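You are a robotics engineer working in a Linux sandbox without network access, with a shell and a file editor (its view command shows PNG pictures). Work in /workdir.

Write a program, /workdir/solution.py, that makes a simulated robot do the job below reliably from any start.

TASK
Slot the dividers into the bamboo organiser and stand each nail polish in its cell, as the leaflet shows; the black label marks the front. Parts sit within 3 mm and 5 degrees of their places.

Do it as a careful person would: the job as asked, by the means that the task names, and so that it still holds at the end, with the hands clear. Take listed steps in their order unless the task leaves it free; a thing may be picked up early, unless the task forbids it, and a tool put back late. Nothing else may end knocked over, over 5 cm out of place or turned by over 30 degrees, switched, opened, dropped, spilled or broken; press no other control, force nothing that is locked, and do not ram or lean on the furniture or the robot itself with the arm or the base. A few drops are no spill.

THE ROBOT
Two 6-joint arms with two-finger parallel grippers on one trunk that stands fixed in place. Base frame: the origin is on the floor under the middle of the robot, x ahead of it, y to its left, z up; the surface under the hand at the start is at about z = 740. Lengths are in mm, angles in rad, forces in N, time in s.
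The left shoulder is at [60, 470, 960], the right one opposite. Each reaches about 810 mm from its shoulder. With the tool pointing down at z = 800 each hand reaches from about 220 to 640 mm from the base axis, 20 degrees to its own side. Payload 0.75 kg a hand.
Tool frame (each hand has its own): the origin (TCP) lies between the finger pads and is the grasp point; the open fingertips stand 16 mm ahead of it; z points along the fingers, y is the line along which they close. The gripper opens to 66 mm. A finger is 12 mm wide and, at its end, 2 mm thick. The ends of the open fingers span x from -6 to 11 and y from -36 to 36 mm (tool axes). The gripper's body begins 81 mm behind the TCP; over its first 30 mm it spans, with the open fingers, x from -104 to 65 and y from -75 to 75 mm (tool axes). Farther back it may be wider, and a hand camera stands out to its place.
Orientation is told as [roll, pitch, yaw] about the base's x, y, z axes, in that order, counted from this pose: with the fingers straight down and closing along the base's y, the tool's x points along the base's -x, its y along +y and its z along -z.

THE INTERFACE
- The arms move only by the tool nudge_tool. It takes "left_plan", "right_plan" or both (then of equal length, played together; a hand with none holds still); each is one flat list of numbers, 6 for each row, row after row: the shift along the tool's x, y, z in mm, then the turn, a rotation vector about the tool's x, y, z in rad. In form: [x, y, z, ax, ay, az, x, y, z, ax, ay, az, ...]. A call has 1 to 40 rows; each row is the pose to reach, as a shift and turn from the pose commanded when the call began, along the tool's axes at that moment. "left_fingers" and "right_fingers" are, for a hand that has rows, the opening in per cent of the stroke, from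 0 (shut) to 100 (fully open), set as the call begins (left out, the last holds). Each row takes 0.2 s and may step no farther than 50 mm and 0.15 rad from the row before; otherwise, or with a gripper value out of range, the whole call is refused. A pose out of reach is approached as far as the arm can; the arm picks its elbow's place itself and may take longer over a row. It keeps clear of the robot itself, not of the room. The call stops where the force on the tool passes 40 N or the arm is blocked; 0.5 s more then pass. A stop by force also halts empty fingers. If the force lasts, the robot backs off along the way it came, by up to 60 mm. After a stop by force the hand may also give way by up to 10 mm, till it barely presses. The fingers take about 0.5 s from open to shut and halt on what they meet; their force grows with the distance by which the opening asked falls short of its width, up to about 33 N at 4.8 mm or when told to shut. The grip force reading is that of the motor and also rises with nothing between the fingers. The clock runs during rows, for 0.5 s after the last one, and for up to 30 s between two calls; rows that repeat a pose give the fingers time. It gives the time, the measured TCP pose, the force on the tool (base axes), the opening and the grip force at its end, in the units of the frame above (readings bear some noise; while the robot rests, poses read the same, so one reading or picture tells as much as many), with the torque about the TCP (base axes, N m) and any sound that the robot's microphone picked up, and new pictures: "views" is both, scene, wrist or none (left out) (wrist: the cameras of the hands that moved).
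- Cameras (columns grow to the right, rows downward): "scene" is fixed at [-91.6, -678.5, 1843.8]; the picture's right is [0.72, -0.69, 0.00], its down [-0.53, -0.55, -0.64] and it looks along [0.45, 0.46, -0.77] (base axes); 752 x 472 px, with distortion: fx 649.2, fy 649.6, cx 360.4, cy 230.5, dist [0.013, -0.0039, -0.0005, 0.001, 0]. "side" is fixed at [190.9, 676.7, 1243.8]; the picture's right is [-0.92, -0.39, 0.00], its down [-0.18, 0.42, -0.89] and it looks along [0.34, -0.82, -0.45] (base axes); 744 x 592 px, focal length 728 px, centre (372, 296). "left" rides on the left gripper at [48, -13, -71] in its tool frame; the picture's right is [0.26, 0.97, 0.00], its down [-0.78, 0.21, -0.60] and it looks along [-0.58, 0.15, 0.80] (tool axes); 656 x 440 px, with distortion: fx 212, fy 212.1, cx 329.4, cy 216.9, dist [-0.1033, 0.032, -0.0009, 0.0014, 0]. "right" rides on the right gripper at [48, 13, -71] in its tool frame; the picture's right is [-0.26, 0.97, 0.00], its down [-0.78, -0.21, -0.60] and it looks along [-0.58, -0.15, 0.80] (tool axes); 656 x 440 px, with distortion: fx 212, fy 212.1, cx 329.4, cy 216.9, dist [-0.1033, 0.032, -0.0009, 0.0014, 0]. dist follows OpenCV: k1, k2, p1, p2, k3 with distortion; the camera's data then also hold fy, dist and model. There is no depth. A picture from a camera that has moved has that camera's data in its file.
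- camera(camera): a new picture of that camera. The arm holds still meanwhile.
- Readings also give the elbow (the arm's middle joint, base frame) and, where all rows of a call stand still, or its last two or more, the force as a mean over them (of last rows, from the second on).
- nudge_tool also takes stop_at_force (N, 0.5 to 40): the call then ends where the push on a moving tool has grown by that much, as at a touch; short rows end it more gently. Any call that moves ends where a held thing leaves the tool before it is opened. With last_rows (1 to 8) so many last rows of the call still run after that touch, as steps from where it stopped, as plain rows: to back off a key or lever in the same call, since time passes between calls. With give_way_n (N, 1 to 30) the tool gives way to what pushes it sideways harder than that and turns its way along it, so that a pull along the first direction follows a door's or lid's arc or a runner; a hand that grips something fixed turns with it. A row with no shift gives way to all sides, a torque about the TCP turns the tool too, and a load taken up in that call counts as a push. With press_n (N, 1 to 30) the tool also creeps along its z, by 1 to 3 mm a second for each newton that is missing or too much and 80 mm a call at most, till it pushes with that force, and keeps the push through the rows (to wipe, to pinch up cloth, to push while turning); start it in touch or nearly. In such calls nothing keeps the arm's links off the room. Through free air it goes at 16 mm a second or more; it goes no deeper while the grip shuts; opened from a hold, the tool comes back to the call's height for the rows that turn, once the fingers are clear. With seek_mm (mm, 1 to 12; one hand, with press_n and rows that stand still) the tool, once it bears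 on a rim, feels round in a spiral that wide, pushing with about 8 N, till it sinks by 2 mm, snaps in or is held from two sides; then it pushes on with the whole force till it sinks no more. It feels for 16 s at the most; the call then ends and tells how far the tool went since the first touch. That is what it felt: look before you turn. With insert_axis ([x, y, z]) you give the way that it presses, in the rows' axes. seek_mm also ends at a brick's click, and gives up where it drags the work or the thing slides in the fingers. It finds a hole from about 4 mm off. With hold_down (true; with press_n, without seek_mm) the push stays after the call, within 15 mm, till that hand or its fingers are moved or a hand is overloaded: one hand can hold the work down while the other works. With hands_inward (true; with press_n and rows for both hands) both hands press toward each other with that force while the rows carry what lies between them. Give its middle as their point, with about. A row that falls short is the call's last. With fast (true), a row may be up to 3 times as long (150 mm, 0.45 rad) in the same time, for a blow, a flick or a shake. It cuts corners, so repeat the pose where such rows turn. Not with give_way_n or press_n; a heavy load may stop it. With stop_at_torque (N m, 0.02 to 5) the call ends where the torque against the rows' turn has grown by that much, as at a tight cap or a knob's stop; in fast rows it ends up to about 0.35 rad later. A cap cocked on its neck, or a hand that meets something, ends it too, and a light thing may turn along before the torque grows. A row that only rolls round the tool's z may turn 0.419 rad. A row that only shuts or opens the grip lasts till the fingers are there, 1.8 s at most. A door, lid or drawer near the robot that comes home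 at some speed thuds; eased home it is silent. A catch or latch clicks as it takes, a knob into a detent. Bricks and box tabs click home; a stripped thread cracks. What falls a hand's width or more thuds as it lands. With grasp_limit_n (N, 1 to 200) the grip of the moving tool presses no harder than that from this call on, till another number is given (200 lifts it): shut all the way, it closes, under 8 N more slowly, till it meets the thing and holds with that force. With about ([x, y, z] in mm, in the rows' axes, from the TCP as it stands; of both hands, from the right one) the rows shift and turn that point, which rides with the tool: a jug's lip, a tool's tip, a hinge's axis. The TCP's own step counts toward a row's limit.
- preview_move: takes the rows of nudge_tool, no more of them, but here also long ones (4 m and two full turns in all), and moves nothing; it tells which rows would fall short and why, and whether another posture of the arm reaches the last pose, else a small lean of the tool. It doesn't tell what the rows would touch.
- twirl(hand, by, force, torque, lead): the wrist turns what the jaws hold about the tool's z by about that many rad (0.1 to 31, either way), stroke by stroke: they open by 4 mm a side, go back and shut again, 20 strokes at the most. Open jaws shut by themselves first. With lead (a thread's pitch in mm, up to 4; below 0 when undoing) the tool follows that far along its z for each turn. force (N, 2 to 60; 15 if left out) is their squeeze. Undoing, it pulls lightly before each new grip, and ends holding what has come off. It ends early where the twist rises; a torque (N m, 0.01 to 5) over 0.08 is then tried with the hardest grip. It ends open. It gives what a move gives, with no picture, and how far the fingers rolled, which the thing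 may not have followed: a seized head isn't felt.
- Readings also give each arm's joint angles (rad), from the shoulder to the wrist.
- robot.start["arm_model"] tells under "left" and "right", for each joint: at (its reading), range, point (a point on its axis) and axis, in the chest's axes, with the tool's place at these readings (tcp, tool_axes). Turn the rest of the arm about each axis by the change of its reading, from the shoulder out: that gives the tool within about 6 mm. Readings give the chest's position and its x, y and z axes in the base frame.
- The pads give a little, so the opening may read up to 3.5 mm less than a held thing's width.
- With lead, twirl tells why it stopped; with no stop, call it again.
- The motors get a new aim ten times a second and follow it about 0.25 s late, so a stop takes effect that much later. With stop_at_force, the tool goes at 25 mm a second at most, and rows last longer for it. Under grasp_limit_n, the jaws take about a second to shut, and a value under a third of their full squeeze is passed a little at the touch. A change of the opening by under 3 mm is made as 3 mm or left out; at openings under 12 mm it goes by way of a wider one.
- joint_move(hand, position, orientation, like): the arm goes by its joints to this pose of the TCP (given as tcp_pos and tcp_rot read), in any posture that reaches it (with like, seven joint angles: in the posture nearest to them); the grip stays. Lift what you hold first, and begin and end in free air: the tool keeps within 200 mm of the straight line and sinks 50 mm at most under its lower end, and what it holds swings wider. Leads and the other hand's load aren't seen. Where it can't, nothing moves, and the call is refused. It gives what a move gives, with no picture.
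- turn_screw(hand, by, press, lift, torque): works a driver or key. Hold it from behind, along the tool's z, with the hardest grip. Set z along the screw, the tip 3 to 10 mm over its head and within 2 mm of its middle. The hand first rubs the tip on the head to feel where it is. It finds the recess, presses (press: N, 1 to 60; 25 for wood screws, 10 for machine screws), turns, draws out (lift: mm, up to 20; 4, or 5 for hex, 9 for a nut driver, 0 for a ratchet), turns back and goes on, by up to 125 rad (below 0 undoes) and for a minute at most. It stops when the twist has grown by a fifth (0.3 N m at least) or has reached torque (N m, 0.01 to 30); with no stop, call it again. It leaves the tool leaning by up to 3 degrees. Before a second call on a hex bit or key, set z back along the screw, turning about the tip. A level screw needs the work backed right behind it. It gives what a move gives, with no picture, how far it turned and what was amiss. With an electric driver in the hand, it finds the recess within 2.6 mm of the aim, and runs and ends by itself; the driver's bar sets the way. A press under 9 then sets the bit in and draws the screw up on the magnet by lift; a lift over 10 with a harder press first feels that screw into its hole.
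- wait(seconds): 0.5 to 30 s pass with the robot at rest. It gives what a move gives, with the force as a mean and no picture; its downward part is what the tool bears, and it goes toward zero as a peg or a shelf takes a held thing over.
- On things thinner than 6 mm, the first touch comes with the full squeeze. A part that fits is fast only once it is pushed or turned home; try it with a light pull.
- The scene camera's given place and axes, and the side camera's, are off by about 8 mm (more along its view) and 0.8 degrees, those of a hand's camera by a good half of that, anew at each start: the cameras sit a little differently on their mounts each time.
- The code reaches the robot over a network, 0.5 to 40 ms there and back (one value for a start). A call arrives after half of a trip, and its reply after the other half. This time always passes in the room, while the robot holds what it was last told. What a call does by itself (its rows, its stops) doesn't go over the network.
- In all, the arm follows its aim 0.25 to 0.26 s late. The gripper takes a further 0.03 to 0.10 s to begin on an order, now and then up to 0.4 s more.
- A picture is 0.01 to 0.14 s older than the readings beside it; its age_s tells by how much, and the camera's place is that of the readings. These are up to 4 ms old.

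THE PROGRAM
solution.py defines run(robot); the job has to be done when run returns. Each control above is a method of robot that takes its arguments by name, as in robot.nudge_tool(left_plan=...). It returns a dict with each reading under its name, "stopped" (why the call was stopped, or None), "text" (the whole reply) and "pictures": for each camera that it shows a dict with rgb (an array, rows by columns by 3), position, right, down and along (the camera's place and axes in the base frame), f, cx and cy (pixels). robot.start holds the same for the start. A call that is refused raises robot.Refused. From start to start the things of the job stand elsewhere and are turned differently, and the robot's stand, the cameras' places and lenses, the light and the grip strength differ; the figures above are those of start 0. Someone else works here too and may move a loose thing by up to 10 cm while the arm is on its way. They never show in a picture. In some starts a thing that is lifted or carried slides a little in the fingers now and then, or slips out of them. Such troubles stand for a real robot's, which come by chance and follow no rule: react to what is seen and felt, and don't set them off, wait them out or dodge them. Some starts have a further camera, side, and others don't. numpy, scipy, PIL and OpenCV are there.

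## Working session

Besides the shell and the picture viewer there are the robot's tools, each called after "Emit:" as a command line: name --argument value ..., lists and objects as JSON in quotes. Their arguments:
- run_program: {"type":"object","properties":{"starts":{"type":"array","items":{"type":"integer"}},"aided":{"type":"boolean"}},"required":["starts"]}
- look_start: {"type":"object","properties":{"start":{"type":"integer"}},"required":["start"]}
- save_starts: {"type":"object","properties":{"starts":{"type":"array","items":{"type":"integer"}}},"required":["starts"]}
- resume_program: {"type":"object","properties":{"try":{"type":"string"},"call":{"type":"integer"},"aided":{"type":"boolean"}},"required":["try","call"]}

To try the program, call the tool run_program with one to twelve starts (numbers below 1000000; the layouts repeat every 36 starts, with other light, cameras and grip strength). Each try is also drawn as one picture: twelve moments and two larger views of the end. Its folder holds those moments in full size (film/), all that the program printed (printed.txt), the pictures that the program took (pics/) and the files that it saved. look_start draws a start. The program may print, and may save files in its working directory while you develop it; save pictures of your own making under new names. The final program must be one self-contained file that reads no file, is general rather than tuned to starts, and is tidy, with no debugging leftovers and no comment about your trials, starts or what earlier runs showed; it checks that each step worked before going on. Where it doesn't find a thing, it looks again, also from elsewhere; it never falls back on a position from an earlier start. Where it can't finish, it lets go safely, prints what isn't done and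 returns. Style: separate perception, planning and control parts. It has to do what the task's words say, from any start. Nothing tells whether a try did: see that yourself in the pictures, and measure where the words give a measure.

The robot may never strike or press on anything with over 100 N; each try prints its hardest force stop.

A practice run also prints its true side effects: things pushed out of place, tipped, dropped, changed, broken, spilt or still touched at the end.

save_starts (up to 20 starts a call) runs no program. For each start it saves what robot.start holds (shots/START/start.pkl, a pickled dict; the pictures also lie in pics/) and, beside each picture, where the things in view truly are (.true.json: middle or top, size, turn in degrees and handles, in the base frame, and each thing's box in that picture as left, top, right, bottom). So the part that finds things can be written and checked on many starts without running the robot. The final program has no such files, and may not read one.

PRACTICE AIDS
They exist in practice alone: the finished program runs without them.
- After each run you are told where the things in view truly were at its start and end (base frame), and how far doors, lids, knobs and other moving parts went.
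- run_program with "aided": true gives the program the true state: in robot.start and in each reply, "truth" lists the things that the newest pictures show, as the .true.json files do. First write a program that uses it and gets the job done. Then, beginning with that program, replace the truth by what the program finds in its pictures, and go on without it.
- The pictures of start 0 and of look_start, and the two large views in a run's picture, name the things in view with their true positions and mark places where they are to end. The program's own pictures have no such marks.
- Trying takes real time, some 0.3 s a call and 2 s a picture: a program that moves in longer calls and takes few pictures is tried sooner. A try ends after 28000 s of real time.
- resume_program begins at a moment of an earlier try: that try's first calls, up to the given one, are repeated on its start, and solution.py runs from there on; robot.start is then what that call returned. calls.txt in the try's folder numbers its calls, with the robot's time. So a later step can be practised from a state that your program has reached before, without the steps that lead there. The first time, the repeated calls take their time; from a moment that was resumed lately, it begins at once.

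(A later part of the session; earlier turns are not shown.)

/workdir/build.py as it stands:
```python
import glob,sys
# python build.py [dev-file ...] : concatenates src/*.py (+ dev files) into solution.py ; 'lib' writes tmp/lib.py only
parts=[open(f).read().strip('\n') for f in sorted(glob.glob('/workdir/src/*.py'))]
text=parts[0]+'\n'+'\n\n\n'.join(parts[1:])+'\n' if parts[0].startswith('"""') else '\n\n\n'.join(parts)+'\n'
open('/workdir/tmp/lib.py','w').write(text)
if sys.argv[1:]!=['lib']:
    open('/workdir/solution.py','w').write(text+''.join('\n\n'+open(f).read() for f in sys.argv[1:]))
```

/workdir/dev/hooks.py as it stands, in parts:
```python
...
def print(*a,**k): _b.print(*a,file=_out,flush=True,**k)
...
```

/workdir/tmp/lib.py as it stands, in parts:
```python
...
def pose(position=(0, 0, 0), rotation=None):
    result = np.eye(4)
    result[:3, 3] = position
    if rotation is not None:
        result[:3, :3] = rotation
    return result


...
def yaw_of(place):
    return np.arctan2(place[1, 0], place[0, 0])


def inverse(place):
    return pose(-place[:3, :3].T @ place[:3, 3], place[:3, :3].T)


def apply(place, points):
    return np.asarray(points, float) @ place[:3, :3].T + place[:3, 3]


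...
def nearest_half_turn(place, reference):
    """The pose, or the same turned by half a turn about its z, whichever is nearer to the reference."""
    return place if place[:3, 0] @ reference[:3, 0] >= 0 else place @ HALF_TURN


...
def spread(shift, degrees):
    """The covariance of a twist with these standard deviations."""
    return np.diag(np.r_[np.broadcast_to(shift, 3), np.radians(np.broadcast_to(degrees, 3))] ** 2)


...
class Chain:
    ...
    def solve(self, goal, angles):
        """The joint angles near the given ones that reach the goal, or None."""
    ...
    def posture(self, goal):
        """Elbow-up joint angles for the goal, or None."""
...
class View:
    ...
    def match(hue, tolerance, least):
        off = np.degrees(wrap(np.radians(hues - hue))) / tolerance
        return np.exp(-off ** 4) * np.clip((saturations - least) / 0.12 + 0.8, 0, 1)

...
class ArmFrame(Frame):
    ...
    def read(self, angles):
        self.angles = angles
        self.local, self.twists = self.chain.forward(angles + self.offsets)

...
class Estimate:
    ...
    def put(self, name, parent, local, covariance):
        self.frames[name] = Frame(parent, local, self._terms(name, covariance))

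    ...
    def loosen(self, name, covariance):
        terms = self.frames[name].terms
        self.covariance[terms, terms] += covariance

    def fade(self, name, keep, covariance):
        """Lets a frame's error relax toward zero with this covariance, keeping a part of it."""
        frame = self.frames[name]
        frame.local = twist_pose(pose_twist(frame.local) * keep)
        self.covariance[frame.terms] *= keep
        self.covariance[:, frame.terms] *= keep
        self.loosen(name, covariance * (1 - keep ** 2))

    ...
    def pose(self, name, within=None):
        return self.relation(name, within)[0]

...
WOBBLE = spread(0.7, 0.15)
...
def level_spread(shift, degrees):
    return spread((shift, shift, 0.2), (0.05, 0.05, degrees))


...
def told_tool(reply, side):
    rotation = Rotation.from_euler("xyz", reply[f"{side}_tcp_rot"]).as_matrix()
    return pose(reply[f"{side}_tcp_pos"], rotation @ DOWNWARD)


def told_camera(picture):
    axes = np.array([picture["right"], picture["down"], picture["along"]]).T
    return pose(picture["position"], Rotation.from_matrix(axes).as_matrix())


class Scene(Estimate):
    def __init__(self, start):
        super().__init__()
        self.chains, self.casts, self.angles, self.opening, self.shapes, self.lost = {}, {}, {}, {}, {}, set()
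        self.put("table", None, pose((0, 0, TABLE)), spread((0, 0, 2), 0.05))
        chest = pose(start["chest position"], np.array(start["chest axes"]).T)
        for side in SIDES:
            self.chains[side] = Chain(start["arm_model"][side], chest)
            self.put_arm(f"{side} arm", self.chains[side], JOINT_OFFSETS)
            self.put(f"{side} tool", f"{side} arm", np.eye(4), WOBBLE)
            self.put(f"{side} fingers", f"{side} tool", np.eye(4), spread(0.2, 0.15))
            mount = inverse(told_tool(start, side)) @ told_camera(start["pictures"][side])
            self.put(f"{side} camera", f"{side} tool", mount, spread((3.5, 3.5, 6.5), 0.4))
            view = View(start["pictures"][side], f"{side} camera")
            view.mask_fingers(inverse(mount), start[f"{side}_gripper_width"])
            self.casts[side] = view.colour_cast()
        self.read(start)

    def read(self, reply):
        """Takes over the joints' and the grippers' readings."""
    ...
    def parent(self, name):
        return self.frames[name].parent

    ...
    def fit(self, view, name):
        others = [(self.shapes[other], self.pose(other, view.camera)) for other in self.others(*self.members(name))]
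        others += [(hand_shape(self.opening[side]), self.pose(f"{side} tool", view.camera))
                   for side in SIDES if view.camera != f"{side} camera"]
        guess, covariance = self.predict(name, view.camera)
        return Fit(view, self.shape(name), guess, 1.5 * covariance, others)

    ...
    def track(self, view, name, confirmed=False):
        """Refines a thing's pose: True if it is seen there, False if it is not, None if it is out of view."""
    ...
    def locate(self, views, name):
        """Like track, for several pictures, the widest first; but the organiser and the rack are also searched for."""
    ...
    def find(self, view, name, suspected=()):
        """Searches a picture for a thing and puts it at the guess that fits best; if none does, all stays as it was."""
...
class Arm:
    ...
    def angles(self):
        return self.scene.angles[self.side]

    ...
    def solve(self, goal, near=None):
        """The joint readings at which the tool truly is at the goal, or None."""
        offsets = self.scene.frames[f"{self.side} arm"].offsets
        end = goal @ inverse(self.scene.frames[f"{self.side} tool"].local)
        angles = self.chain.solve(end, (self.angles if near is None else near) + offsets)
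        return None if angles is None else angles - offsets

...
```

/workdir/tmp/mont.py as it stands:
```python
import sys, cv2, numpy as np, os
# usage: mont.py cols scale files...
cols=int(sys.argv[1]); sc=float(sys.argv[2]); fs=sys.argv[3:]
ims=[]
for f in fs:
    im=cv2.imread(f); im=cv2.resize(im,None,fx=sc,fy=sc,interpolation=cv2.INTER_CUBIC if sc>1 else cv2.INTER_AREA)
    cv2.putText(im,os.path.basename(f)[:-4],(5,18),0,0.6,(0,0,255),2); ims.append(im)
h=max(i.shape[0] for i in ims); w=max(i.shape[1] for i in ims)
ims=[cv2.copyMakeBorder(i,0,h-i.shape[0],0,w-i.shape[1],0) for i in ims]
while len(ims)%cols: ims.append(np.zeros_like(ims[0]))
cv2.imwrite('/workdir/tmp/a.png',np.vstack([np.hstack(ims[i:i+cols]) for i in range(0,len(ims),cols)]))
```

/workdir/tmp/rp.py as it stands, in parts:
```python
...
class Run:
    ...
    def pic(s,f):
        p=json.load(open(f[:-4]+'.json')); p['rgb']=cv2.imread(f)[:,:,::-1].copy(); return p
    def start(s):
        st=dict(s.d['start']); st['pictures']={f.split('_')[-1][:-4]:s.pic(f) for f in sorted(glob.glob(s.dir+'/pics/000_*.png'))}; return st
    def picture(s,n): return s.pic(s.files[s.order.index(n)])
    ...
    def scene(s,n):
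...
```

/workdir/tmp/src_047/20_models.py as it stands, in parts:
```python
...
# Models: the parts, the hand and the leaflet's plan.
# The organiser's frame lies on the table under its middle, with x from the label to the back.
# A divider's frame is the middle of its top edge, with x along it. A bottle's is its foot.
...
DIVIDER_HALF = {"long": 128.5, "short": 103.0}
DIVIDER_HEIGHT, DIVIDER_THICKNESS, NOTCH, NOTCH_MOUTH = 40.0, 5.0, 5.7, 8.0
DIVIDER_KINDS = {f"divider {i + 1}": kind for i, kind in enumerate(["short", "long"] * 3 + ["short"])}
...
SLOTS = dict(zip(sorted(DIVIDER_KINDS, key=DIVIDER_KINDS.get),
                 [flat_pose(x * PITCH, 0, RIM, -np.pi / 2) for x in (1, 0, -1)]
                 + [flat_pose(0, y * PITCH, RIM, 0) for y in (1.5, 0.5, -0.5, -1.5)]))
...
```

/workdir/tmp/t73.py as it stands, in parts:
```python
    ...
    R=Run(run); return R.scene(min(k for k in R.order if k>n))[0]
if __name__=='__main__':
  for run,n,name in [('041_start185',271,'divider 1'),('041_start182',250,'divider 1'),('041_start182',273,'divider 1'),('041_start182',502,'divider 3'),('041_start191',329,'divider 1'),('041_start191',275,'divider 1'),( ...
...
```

```bash
cd /workdir && awk '$2>365 && $2<650 {printf "%s:%s:%s ", $1,$2,substr($4,1,1)}' runs/047_start216/calls.txt; echo; ls runs/047_start216/pics/*.png | xargs -n1 basename | tr '\n' ' ' | cut -c1-3000; cat runs/047_start216/pics/$(ls runs/047_start216/pics | grep json | sed -n 60p)
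```

```text
197:368.8:n 198:368.9:c 199:371.2:n 200:371.2:c 201:372.9:n 202:374.3:n 203:375.6:n 204:378.0:n 205:383.2:n 206:384.5:n 207:384.6:c 208:384.6:c 209:386.9:n 210:388.4:n 211:392.8:n 212:395.9:n 213:395.9:c 214:396.0:c 215:397.9:n 216:404.7:n 217:404.7:c 218:404.8:c 219:408.4:n 220:409.8:n 221:412.3:n 222:412.3:c 223:412.4:c 224:415.7:n 225:421.6:n 226:421.6:c 227:423.9:n 228:423.9:c 229:425.6:n 230:426.9:n 231:428.5:n 232:430.8:n 233:436.8:n 234:438.2:n 235:438.2:c 236:438.2:c 237:440.1:n 238:441.7:n 239:446.0:n 240:449.2:n 241:449.2:c 242:449.2:c 243:452.2:n 244:459.0:n 245:459.0:c 246:459.1:c 247:463.1:n 248:464.4:n 249:467.0:n 250:467.0:c 251:467.0:c 252:470.4:n 253:477.9:n 254:477.9:c 255:481.9:n 256:481.9:c 257:486.2:n 258:486.2:c 259:488.4:c 260:488.4:c 261:497.6:n 262:497.6:c 263:497.7:c 264:502.0:n 265:502.0:c 266:502.1:c 267:504.1:n 268:505.5:n 269:507.7:n 270:511.5:n 271:512.8:n 272:514.5:n 273:514.6:c 274:514.6:c 275:523.9:n 276:523.9:c 277:526.2:n 278:526.2:c 279:528.0:n 280:529.4:n 281:530.7:n 282:532.5:n 283:533.8:n 284:536.4:n 285:536.4:c 286:536.4:c 287:538.8:n 288:538.8:c 289:538.9:c 290:540.9:n 291:540.9:c 292:543.4:n 293:543.4:c 294:545.3:n 295:546.6:n 296:547.9:n 297:550.3:n 298:551.2:n 299:553.3:n 300:555.7:n 301:556.5:n 302:558.6:n 303:559.5:j 304:560.2:j 305:562.0:n 306:563.6:n 307:564.4:j 308:565.1:j 309:567.0:n 310:568.6:n 311:569.4:j 312:570.1:j 313:572.1:n 314:573.6:n 315:574.4:j 316:575.1:j 317:577.9:n 318:578.6:j 319:579.4:j 320:586.2:n 321:586.3:c 322:586.3:c 323:591.2:n 324:593.1:n 325:593.9:j 326:594.6:j 327:597.0:n 328:597.0:c 329:597.0:c 330:603.2:n 331:605.2:n 332:606.0:j 333:606.7:j 334:609.0:n 335:609.0:c 336:609.1:c 337:610.9:n 338:613.1:n 339:613.8:j 340:620.8:n 341:620.8:c 342:620.8:c 343:629.9:n 344:629.9:c 345:629.9:c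 346:632.6:n 347:634.7:n 348:636.0:n 349:638.6:n 350:647.5:n 351:647.5:c 352:647.5:c 
000_left.png 000_right.png 000_scene.png 000_side.png 005_left.png 006_right.png 009_left.png 010_right.png 012_left.png 013_right.png 016_left.png 017_right.png 019_left.png 020_right.png 029_left.png 030_right.png 033_left.png 034_right.png 036_left.png 037_right.png 046_left.png 047_right.png 050_left.png 052_left.png 062_right.png 063_left.png 069_right.png 070_left.png 074_right.png 075_left.png 080_right.png 081_left.png 085_left.png 087_left.png 096_right.png 097_left.png 103_right.png 104_left.png 108_right.png 109_left.png 113_right.png 114_left.png 118_left.png 121_left.png 129_right.png 130_left.png 136_right.png 137_left.png 140_right.png 141_left.png 144_right.png 145_left.png 149_right.png 150_left.png 154_left.png 155_right.png 157_left.png 158_right.png 166_left.png 167_right.png 169_left.png 171_left.png 179_right.png 180_left.png 186_right.png 187_left.png 191_right.png 192_left.png 196_right.png 197_left.png 201_left.png 203_left.png 210_right.png 211_left.png 217_right.png 218_left.png 222_right.png 223_left.png 227_right.png 228_left.png 231_left.png 234_left.png 241_right.png 242_left.png 248_right.png 249_left.png 252_right.png 253_left.png 257_right.png 258_left.png 262_left.png 264_left.png 272_right.png 273_left.png 278_right.png 279_left.png 282_right.png 283_left.png 288_right.png 289_left.png 292_left.png 294_left.png 296_left.png 297_right.png 299_left.png 301_left.png 302_right.png 304_left.png 305_right.png 313_left.png 314_right.png 316_left.png 318_left.png 325_right.png 326_left.png 328_right.png 329_left.png 331_left.png 334_left.png 363_right.png 364_left.png 370_right.png 371_left.png 378_right.png 379_left.png 384_right.png 385_left.png 387_right.png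 388_left.png 395_left.png 396_right.png 398_left.png 399_right.png 401_left.png 402_right.png 404_left.png 405_right.png 408_left.png 409_right.png 411_left.png 412_right.png 414_left.png 415_right.png 417_left.png 418_right.png 420_left.png 421_right.png 423_left.png 424_right.png 427_left.png 428_right.png 430_left.png 431_right.png 433_left.png 434_right.png 436_left.png 437_right.png 439_left.png 440_right.png 442_left.png 443_right.png 446_left.png 447_right.png 449_left.png 450_right.png 452_left.png 453_right.png 455_left.png 456_right.png 458_left.png 459_right.png 461_left.png 462_right.png 464_left.png 465_right.png 468_left.png 469_right.png 471_left.png 472_right.png 474_left.png 475_right.png 477_left.png 478_right.png 480_left.png 481_right.png 483_left.png 484_right.png 486_left.png 487_right.png 489_left.png 490_right.png 493_left.png 494_right.png 496_left.png 497_right.png 499_left.png 500_right.png 502_left.png 503_right.png 505_left.png 506_right.png 508_left.png 509_right.png 511_left.png 512_right.png 515_left.png 516_right.png 518_left.png 519_right.png 521_left.png 522_right.png 524_left.png 525_right.png 527_left.png 528_right.png 530_left.png 531_right.png 
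{"position": [209.0, -121.6, 910.2], "right": [0.2297, 0.9729, 0.0285], "down": [0.6534, -0.1759, 0.7363], "along": [0.7214, -0.1504, -0.676], "f": 212.0, "cx": 329.4, "cy": 216.9, "fy": 212.1, "dist": [-0.1033, 0.032, -0.0009, 0.0014, 0], "model": "radial", "age_s": 0.044}
```

```bash
cd /workdir && P=runs/047_start216/pics; python tmp/mont.py 2 1.3 $P/292_left.png $P/294_left.png $P/296_left.png $P/297_right.png $P/299_left.png $P/325_right.png
```

```text
(no output)
```

View /workdir/tmp/a.png

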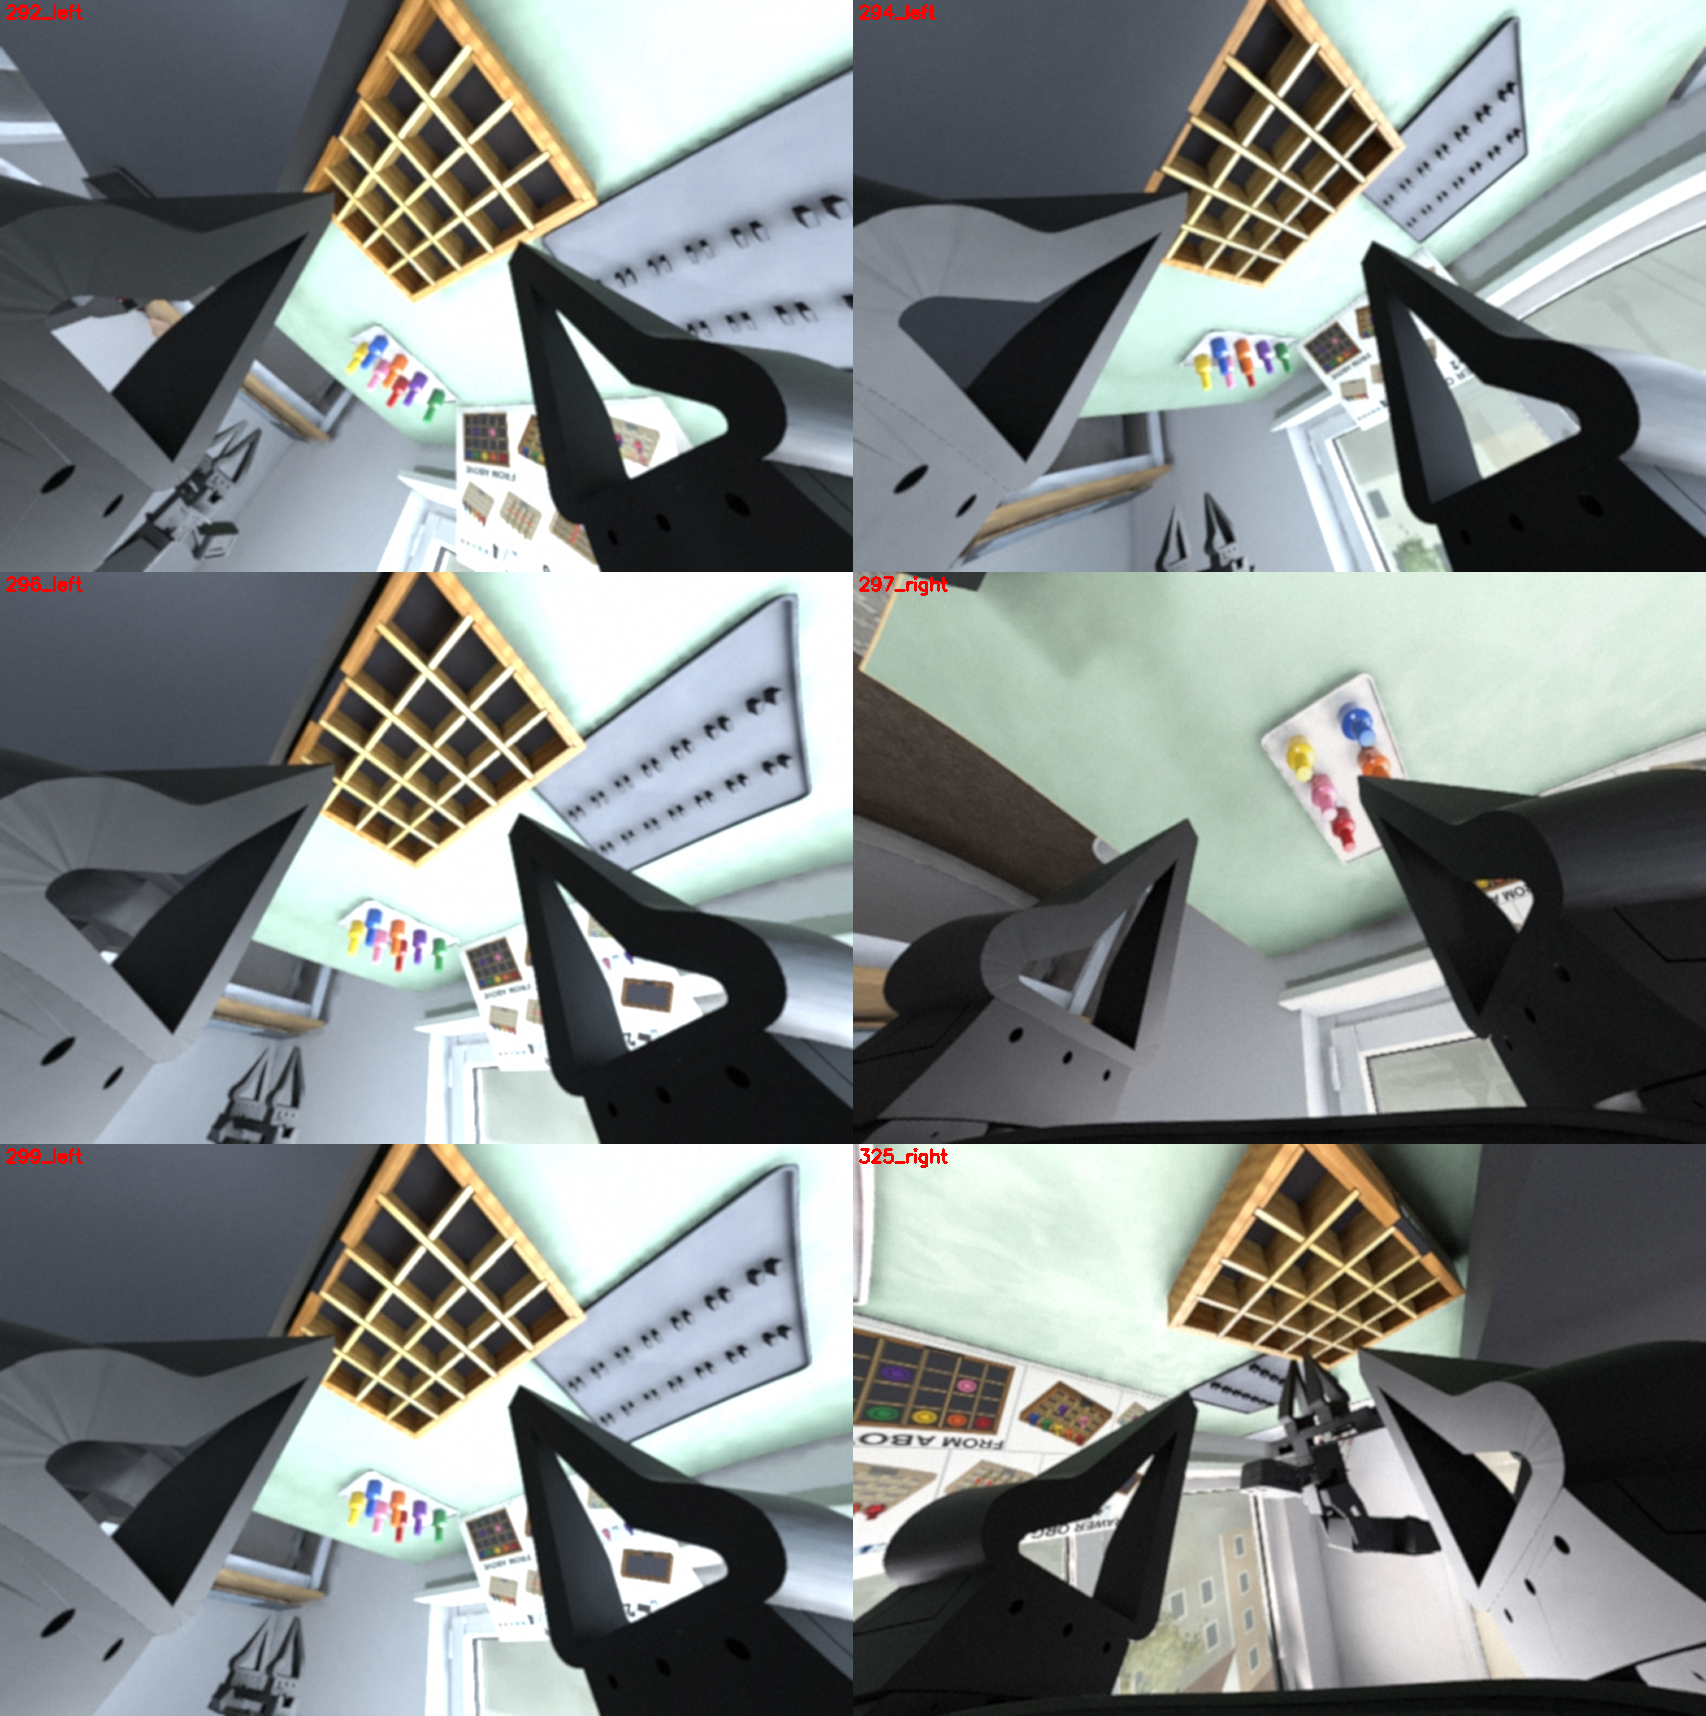

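```bash
cd /workdir && cat > solution.py <<'E'
def run(robot):
    for c in ("left", "right"):
        r = robot.camera(camera=c)
        for t in r.get("truth") or []:
            if "divider" in t["name"] or "organiser" in t["name"]:
                print(c, t["name"], t["centre"], t["yaw"], t["tilt"])
E
cat > tmp/t89.py <<'E'
from rp import *
R=Run('048_start216'); P='/workdir/runs/047_start216/pics/'
n0=[n for n in R.order if n<250][-1]
sc,_=R.scene(n0); st=R.start()
print({k:sc.parent(k) for k in SLOTS})
def view(f):
    side=f.split('_')[1]; pic=R.pic(P+f+'.png')
    mount=inverse(told_tool(st,side))@told_camera(st['pictures'][side])
    tool=told_camera(pic)@inverse(mount); ch=sc.chains[side]
    q=ch.solve(tool,ch.posture(tool) if ch.posture(tool) is not None else sc.angles[side])
    sc.fade(f'{side} tool',0.1,WOBBLE); sc.angles[side]=q; sc.frames[f'{side} arm'].read(q); sc.opening[side]=66
    return sc.view(pic,side)
def height(name):
    ends=np.outer((-1,1),X*DIVIDER_HALF[DIVIDER_KINDS[name]]); slot=SLOTS[name]
    place=nearest_half_turn(sc.pose(name,'organiser'),slot)
    return (apply(inverse(slot)@place,ends-Z*DIVIDER_HEIGHT)-ends).T[2]+DIVIDER_HEIGHT
if __name__=='__main__':
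    for k in SLOTS: sc.put(k,'organiser',SLOTS[k],spread((0.3,0.2,0.1),0.1))
    v=view('292_left'); print(sc.find(v,'organiser'),sc.pose('organiser')[:3,3],yaw_of(sc.pose('organiser')))
    for k in SLOTS: sc.loosen(k,spread((0,0,1.5),(0,0.5,0)))
    for f in ('292_left','294_left','296_left','299_left'):
        v=view(f); sc.locate([v],'organiser'); out=''
        for k in SLOTS:
            ft=sc.fit(v,k); s=sc.track(v,k); out+=' %s:%.2f %s'%(k[-1],ft.share,height(k).round(1))
        print(f,out)
E
cd tmp && python t89.py; sed -n 1,60p ../src/20_models.py
```

```text
{'divider 2': 'organiser', 'divider 4': 'organiser', 'divider 6': 'organiser', 'divider 1': 'organiser', 'divider 3': 'organiser', 'divider 5': 'organiser', 'divider 7': 'left fingers'}
True [294.94  -5.12 739.83] -0.001007374651574725
292_left  2:0.59 [ 0.2 -0.2] 4:0.60 [1.1 0.8] 6:0.59 [2.  1.6] 1:0.77 [ 0.1 -0.3] 3:0.75 [1.4 1.4] 5:0.65 [1.3 1. ] 7:0.73 [1.  1.9]
294_left  2:0.80 [ 2.6 -0.2] 4:0.88 [0.4 2.4] 6:0.94 [0.8 1.5] 1:0.57 [ 0.1 -0.3] 3:0.97 [1.5 1.4] 5:0.74 [1.1 1.1] 7:0.72 [1.1 2.1]
296_left  2:0.73 [ 2.7 -0.3] 4:0.83 [0.4 2.4] 6:0.44 [0.7 1.5] 1:0.68 [ 0.2 -0.3] 3:0.77 [1.6 1.5] 5:0.63 [1.2 1.1] 7:0.66 [1.1 2.2]
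299_left  2:0.74 [ 2.7 -0.3] 4:0.85 [0.4 2.4] 6:0.51 [0.7 1.5] 1:0.75 [ 0.2 -0.2] 3:0.82 [1.7 1.5] 5:0.61 [1.3 1.1] 7:0.68 [1.2 2.3]
# --------------------------------------------------------------------------------------------------
# Models: the parts, the hand and the leaflet's plan.
# The organiser's frame lies on the table under its middle, with x from the label to the back.
# A divider's frame is the middle of its top edge, with x along it. A bottle's is its foot.
# --------------------------------------------------------------------------------------------------

TABLE, TRAY_FLOOR = 740.0, 5.0
ORGANISER_HALF = np.array([111.5, 137.0])
WALL, RIB, RIM, FLOOR, PITCH = 8.0, 4.0, 46.0, 6.0, 51.0
DIVIDER_HALF = {"long": 128.5, "short": 103.0}
DIVIDER_HEIGHT, DIVIDER_THICKNESS, NOTCH, NOTCH_MOUTH = 40.0, 5.0, 5.7, 8.0
DIVIDER_KINDS = {f"divider {i + 1}": kind for i, kind in enumerate(["short", "long"] * 3 + ["short"])}
RACK_HALF, LANE = np.array([140.0, 120.0]), 33.0
RACK_PLACES = {name: pose((0, (i - 3) * LANE, TRAY_FLOOR + DIVIDER_HEIGHT)) for i, name in enumerate(DIVIDER_KINDS)}
RACK_POSTS = np.array([(x, place[1, 3] + y, 18) for place in RACK_PLACES.values() for x in (-58, -46, 46, 58) for y in (-6, 6)])
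BODY_RADIUS, CAP_RADIUS, CAP_MIDDLE, BOTTLE_HEIGHT = 18.0, 9.0, 60.0, 78.0
BOTTLE_PROFILE = np.array([(0, 0.3), (17.9, 0.3), (17.9, 33.9), (16.7, 36.7), (9.7, 42.4), (8.4, 78.2), (0, 78.3)])
FULL_OPENING, PAD_MIDDLE = 66.0, np.array([3.0, 0, 8])

# The leaflet: long dividers first, then the short ones, then the bottles.
SLOTS = dict(zip(sorted(DIVIDER_KINDS, key=DIVIDER_KINDS.get),
                 [flat_pose(x * PITCH, 0, RIM, -np.pi / 2) for x in (1, 0, -1)]
                 + [flat_pose(0, y * PITCH, RIM, 0) for y in (1.5, 0.5, -0.5, -1.5)]))
CELLS = {colour: pose((x * PITCH, y * PITCH, FLOOR)) for colour, x, y in (
    ("red", 1.5, 2), ("orange", 1.5, 1), ("yellow", 1.5, 0), ("green", 1.5, -1), ("blue", 1.5, -2),
    ("pink", -0.5, 1), ("purple", -0.5, -1))}
PARTS = {**SLOTS, **CELLS}

# Hue, its tolerance (degrees) and the least saturation; and the same where a picture is overexposed.
TINTS = {"red": (2, 10, 0.5), "orange": (21, 9, 0.52), "yellow": (49, 10, 0.5), "green": (128, 28, 0.3),
         "blue": (218, 18, 0.42), "purple": (273, 22, 0.3), "pink": (336, 14, 0.15), "bamboo": (38, 22, 0.22)}
GLARING_TINTS = {"orange": (34, 9, 0.5), "yellow": (57, 9, 0.3), "pink": (316, 22, 0.1), "bamboo": (54, 14, 0.14)}

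# Kinds of edge: of a lit top face, against what lies behind, of a notch, of wood on the lining, of a finger, of a bottle.
TOP, OUTLINE, CUT, BORDER, DARK, PAINT = range(6)


def title(name):
    return f"the {name} bottle" if name in CELLS else f"{DIVIDER_KINDS[name]} {name}" if name in SLOTS else f"the {name}"


def middle_of(name):
    return Z * (BOTTLE_HEIGHT if name in CELLS else -DIVIDER_HEIGHT) / 2


class Shape:
    """Boxes that hide what lies behind them, and points on the edges that a picture shows."""

    def __init__(self):
        self.boxes, self.rows = np.zeros((0, 2, 3)), np.zeros((0, 13))

    def box(self, corner, opposite):
        self.boxes = np.concatenate([self.boxes, np.sort([corner, opposite], axis=0)[None]])

    def edge(self, start, end, face, outward, kind):
        """Points 1 mm apart on the edge where a face with this normal ends toward outward."""
        start, end = np.array(start, float), np.array(end, float)
        count = max(1, int(np.linalg.norm(end - start) - 1))
        along = unit(end - start)
        points = (start + end) / 2 + along * (np.arange(count) - (count - 1) / 2)[:, None]
```

Emit:
resume_program --try "047_start216" --call 258 --aided true

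```text
start 216: the program ran to its end; ended at 486 s after 2 calls; force stops 0; side effects: none; picture: runs/049_start216/film.png
truly, at the start (base frame, mm): long divider middle [565.0, 236.0, 765.0], turned 0.0 degrees; long divider middle [565.0, 170.0, 765.0], turned 0.0 degrees; long divider middle [565.0, 104.0, 765.0], turned 0.0 degrees; short divider middle [565.0, 269.0, 765.0], turned 0.0 degrees; short divider middle [565.0, 203.0, 765.0], turned 0.0 degrees; short divider middle [565.0, 137.0, 765.0], turned 0.0 degrees; short divider middle [565.0, 71.0, 765.0], turned 0.0 degrees; nail polish bottle middle [592.0, -437.0, 784.0], turned -90.0 degrees; nail polish bottle middle [528.0, -363.0, 784.0], turned -90.0 degrees; nail polish bottle middle [464.0, -437.0, 784.0], turned -90.0 degrees; nail polish bottle middle [656.0, -363.0, 784.0], turned -90.0 degrees; nail polish bottle middle [464.0, -363.0, 784.0], turned -90.0 degrees; nail polish bottle middle [528.0, -437.0, 784.0], turned -90.0 degrees; nail polish bottle middle [592.0, -363.0, 784.0], turned -90.0 degrees; bamboo organiser middle [540.0, -140.0, 763.0], turned -90.0 degrees; white tray middle [560.0, -400.0, 745.0], turned -90.0 degrees
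truly, at the end (base frame, mm): long divider middle [246.0, -8.0, 766.0], turned -90.0 degrees; long divider middle [297.0, -8.0, 766.0], turned -90.0 degrees; long divider middle [349.0, -8.0, 766.0], turned -90.0 degrees; short divider middle [297.0, -84.0, 766.0], turned 0.0 degrees; short divider middle [297.0, -33.0, 766.0], turned 0.0 degrees; short divider middle [298.0, 17.0, 766.0], turned 0.0 degrees; short divider middle [297.0, 69.0, 766.0], turned 0.0 degrees; nail polish bottle middle [592.0, -437.0, 784.0], turned -90.0 degrees; nail polish bottle middle [528.0, -363.0, 784.0], turned -90.0 degrees; nail polish bottle middle [464.0, -437.0, 784.0], turned -90.0 degrees; nail polish bottle middle [656.0, -363.0, 784.0], turned -90.0 degrees; nail polish bottle middle [464.0, -363.0, 784.0], turned -90.0 degrees; nail polish bottle middle [528.0, -437.0, 784.0], turned -90.0 degrees; nail polish bottle middle [592.0, -363.0, 784.0], turned -90.0 degrees; bamboo organiser middle [298.0, -8.0, 763.0], turned -90.0 degrees; white tray middle [560.0, -400.0, 745.0], turned -90.0 degrees
left long divider [246.0, -8.0, 766.0] -90.0 0
left long divider [297.0, -8.0, 766.0] -90.0 0
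left long divider [349.0, -8.0, 766.0] -90.0 0
left short divider [297.0, -84.0, 766.0] 0.0 0
left short divider [297.0, -33.0, 766.0] 0.0 0
left short divider [298.0, 17.0, 766.0] 0.0 0
left short divider [297.0, 69.0, 766.0] 0.0 0
left bamboo organiser [298.0, -8.0, 763.0] -90.0 0
right long divider [246.0, -8.0, 766.0] -90.0 0
right long divider [297.0, -8.0, 766.0] -90.0 0
right long divider [349.0, -8.0, 766.0] -90.0 0
right short divider [297.0, -84.0, 766.0] 0.0 0
right short divider [297.0, -33.0, 766.0] 0.0 0
right short divider [298.0, 17.0, 766.0] 0.0 0
right short divider [297.0, 69.0, 766.0] 0.0 0
right bamboo organiser [298.0, -8.0, 763.0] -90.0 0
```

```bash
cd /workdir && python build.py >/dev/null; cd tmp && cat > t90.py <<'E'
import re,glob,collections,numpy as np
C=collections.defaultdict(list)
for d in sorted(glob.glob('/workdir/runs/0[34]*_*')):
    if d.split('/')[-1]<'033': continue
    try: L=open(d+'/dbg.txt').read().split('\n')
    except Exception: continue
    step=None
    for l in L:
        m=re.match(r'\[(\d+)\] t=\d+ (\w+)',l)
        if m: step=m.group(2); n=m.group(1)
        m=re.match(r'\s+error (divider (\d)) (\S+)',l)
        if m:
            k='long' if int(m.group(2))%2==0 else 'short'; e=float(m.group(3)); C[(step,k)].append(e)
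            if e>2.2: print(d[-12:],n,step,m.group(1),e)
        if 'all the way' in l: print(d[-12:],l)
for k,v in C.items(): print(k,len(v),np.percentile(v,[0,50,90,99,100]).round(1))
E
python t90.py
cat > t91.py <<'E'
from t89 import *
for k in SLOTS: sc.put(k,'organiser',SLOTS[k],spread((0.3,0.2,0.1),0.1))
v=view('313_left'); print(sc.find(v,'organiser'),sc.pose('organiser')[:3,3],yaw_of(sc.pose('organiser')))
v=view('314_right'); sc.locate([v],'organiser')
k='divider 2'
for pair in (('325_right','326_left'),('328_right','329_left')):
    sc.put(k,'organiser',SLOTS[k],spread((0.6, 0.4, 3), (0.3, 1.5, 0.2))); sc.loosen("organiser", level_spread(1.5, 0.5))
    vs=[view(f) for f in pair]; sc.opening['left']=19; print(sc.locate(vs,'organiser'))
    for f,v in zip(pair,vs):
        ft=sc.fit(v,k); s=sc.track(v,k); print(f,ft.share,ft.in_view,height(k).round(1))
E
python t91.py
```

```text
037_start117 [74] TROUBLE long divider 2 does not go all the way down
045_start178 600 inspect divider 4 2.4
048_start216 253 inspect divider 4 2.5
('push_home', 'long') 207 [-0.6  0.1  0.5  1.3  1.7]
('push_home', 'short') 249 [-0.3  0.6  1.2  1.6  1.8]
('inspect', 'long') 180 [-0.4  0.6  1.3  2.2  2.5]
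('inspect', 'short') 238 [-0.5  0.4  1.1  1.9  2.2]
{'divider 2': 'organiser', 'divider 4': 'organiser', 'divider 6': 'organiser', 'divider 1': 'organiser', 'divider 3': 'organiser', 'divider 5': 'organiser', 'divider 7': 'left fingers'}
True [327.69 -46.19 739.92] 0.3347470476286142
True
325_right 0.7878788113594055 99 [-0.8  1.2]
326_left 0.7746478915214539 213 [-0.5  1.4]
True
328_right 0.7692307829856873 91 [2.3 1.1]
329_left 0.4522612988948822 199 [2.3 1.1]
```

```bash
cd /workdir && for s in 217 222 223 224 226; do echo $s; awk '{printf "%s", ($4=="camera"?"c":($4=="nudge_tool"?"n":"J"))}' runs/047_start$s/calls.txt | fold -w 200; echo; done
```

```text
217
JJnccnccnccnccnccnccnccnnnnnnccncncnnnnnnccnnnnccnnccnnnccnncncnnnnnnccnnnnccnnccnnnccnncncnnnnnnccnnnnccnnccnnnccnncncnnnnnnccnnnnccnnccnnnnccnncncnnnnnnccnnnnccnnccnnnccnncncnnnnnnccnnnnccnnccnnnccn
ncncnnnnnnccnnccnnnnccnnccnnnccnncncncncncnnnncnnccnnnnnnccncncnnnncnnccnnnnnnccccncncnnnncnnccnnnnnnnnnccncncnnnncnnccnnnnnnnnnnnnnnnnnnccncncnnnncnnccnnnnnnnnnnnnccccncncnnnncnnccnnnnnnccncncnnnncnn
ccnnnnnnccncncnnnncnnccnnnnnnccncncnnnncnnccnnnnnnccnccnccnnnnnnnJJncncncn
222
JJnccnccnccnccnccnnnnnnccncncnnnnnnccnnnnccnnccnnnccnncncnnnnnnccnnnnccnnccnnnccnncncnnnnnnccnnnnccnnccnnnccnncncnnnnnnccnnnnccnnccnnnccnncncnnnnnnccnnnnccnnccnnnccnncncnnnnnnccnnnnccnnccnnnccnncncnnn
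nnnccnnnnccnnccnnnccnncncncncncnnnncnnccnnnnnnnnnccccncncnnnncnnccnnnnnnnnnccccncncnnnncnnccnnnnnnccccncncnnnncnnccnnnnnnccccncncnnnncnnccnnnnnnccccncncnnnncnnccnnnnnnccccncncnnnncnnccnnnnnnnnnccccncn
cnnnncnnccnnnnnnccncncnnnncnnccnnnnnnccncncnnnncnnccnnnnnnccncncnnnncnnccnnnnnnccncncnnnncnnccnnnnnnccncncnnnncnnccnnnnnnccccncncnnnncnnccnnnnnnccncncnnnncnnccnnnnnnnnnnnnnnnccnccnccnnnnnnccnnncncncn
223
JJnccnccnccnccnccnnnnnnccncncnnnnnnccnnnnccnnccnnnccnncncnnnnnnccnnnnccnnccnnnccnncncnnnnnnccnnnnccnnccnnnccnncncnnnnnnccnnnnccnnccnnnccnncncnnnnnnccnnnnccnnccnnnccnncncnnnnnnccnnnnccnnccnnnccnncncnnn
nnnccnnnnccnnccnnnccnncncncncncnnnncnnccnnnnnnnnnnnnnnnnnnccccncncnnnncnnccncnnccnnnnnnnnnccccncncnnnncnnccnnnnnnccccncncnnnncnnccnnnnnnnnnccncncnnnncnnccnnnnnnnnnccncncnnnncnnccnnnnnnnnnnnnnnnnnnccnc
ncnnnncnnccnnnnnnccccncncnnnncnnccnnnnnnccncncnnnncnnccnnnnnnnnnnnnnnnccncncnnnncnnccnnnnnnccncncnnnncnnccnnnnnnccnccnccnnnnnnccnnncncncn
224
JJnccnccnccnccnccnnnnnnccncncnnnnnnccnnnnccnnccnnnccnncncnnnnnnccnnnnccnnccnnnccnncncnnnnnnccnnnnccnnccnccnnnccnncncnnnnnnccnnnnccnnccnnnccnncncnnnnnnccnnnnccnnccnccnnnccnncncnnnnnnccnnnnccnnccnnnccnn
cncnnnnnnccnnnnccnnccnccnnnccnncncncncncnnnncnnccnnnnnnnnnnnnnnnnnnccncncnnnncnnccnnnnnnnnnnnnnnnccncncnnnncnnccnnnnnnccccncncnnnncnnccnnnnnnccccncncnnnncnnccnnnnnnccncncnnnncnnccnnnnnnccncncnnnncnncc
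nnnnnnccncncnnnncnnccnnnnnnnnnccccncncnnnncnnccnnnnnnnnnnnnnnnnnnccccncncnnnncnnccnnnnnnnnnccncncnnnncnnccnnnnnnccnccnccnnnnnnccnnncncncn
226
JJnccnccnccnccnccnnnnnnccncncnnnnnnccnnnnccnnccnnnccnncncnnnnnnccnnnnccnnccnccnccnnnccnnnnccnnccnnnccnncncnnnnnnccnnnnccnnccnnnccnncncnnnnnnccnnnnccnnccnnnccnncncnnnnnnccnnnnccnnccnnnccnncncnnnnnnccnn
nnccnnccnnnccnncncnnnnnnccnnnnccnnccnnnnnccnncncncncncnnnncnnccnnnnnnccccncncnnnncnnccnnnnnnnnnccccncncnnnncnnccnnnnnnccccncncnnnncnnccnnnnnnnnnnnnccccncncnnnncnnccnnnnnnccccncncnnnncnnccnnnnnnccccncn
cnnnncnnccnnnnnnccccncncnnnncnnccnnnnnnnnnnnnnnnnnnccccncncnnnncnnccnnnnnnccncncnnnncnnccnnnnnnccccncncnnnncnnccnnnnnnccccncncnnnncnnccnnnnnnccccncncncncccncncnnnncnnccnnnnnnnnnccncncnnnncnnccnnnnnnnn
nccncncnnnncnnccnnnnnnccncncnnnncnnccnnnnnnnnnccncncnnnncnnccnnnnnnccncncnnnncnnccnnnnnnccnccnccnnnnnnccnnncncncn
```

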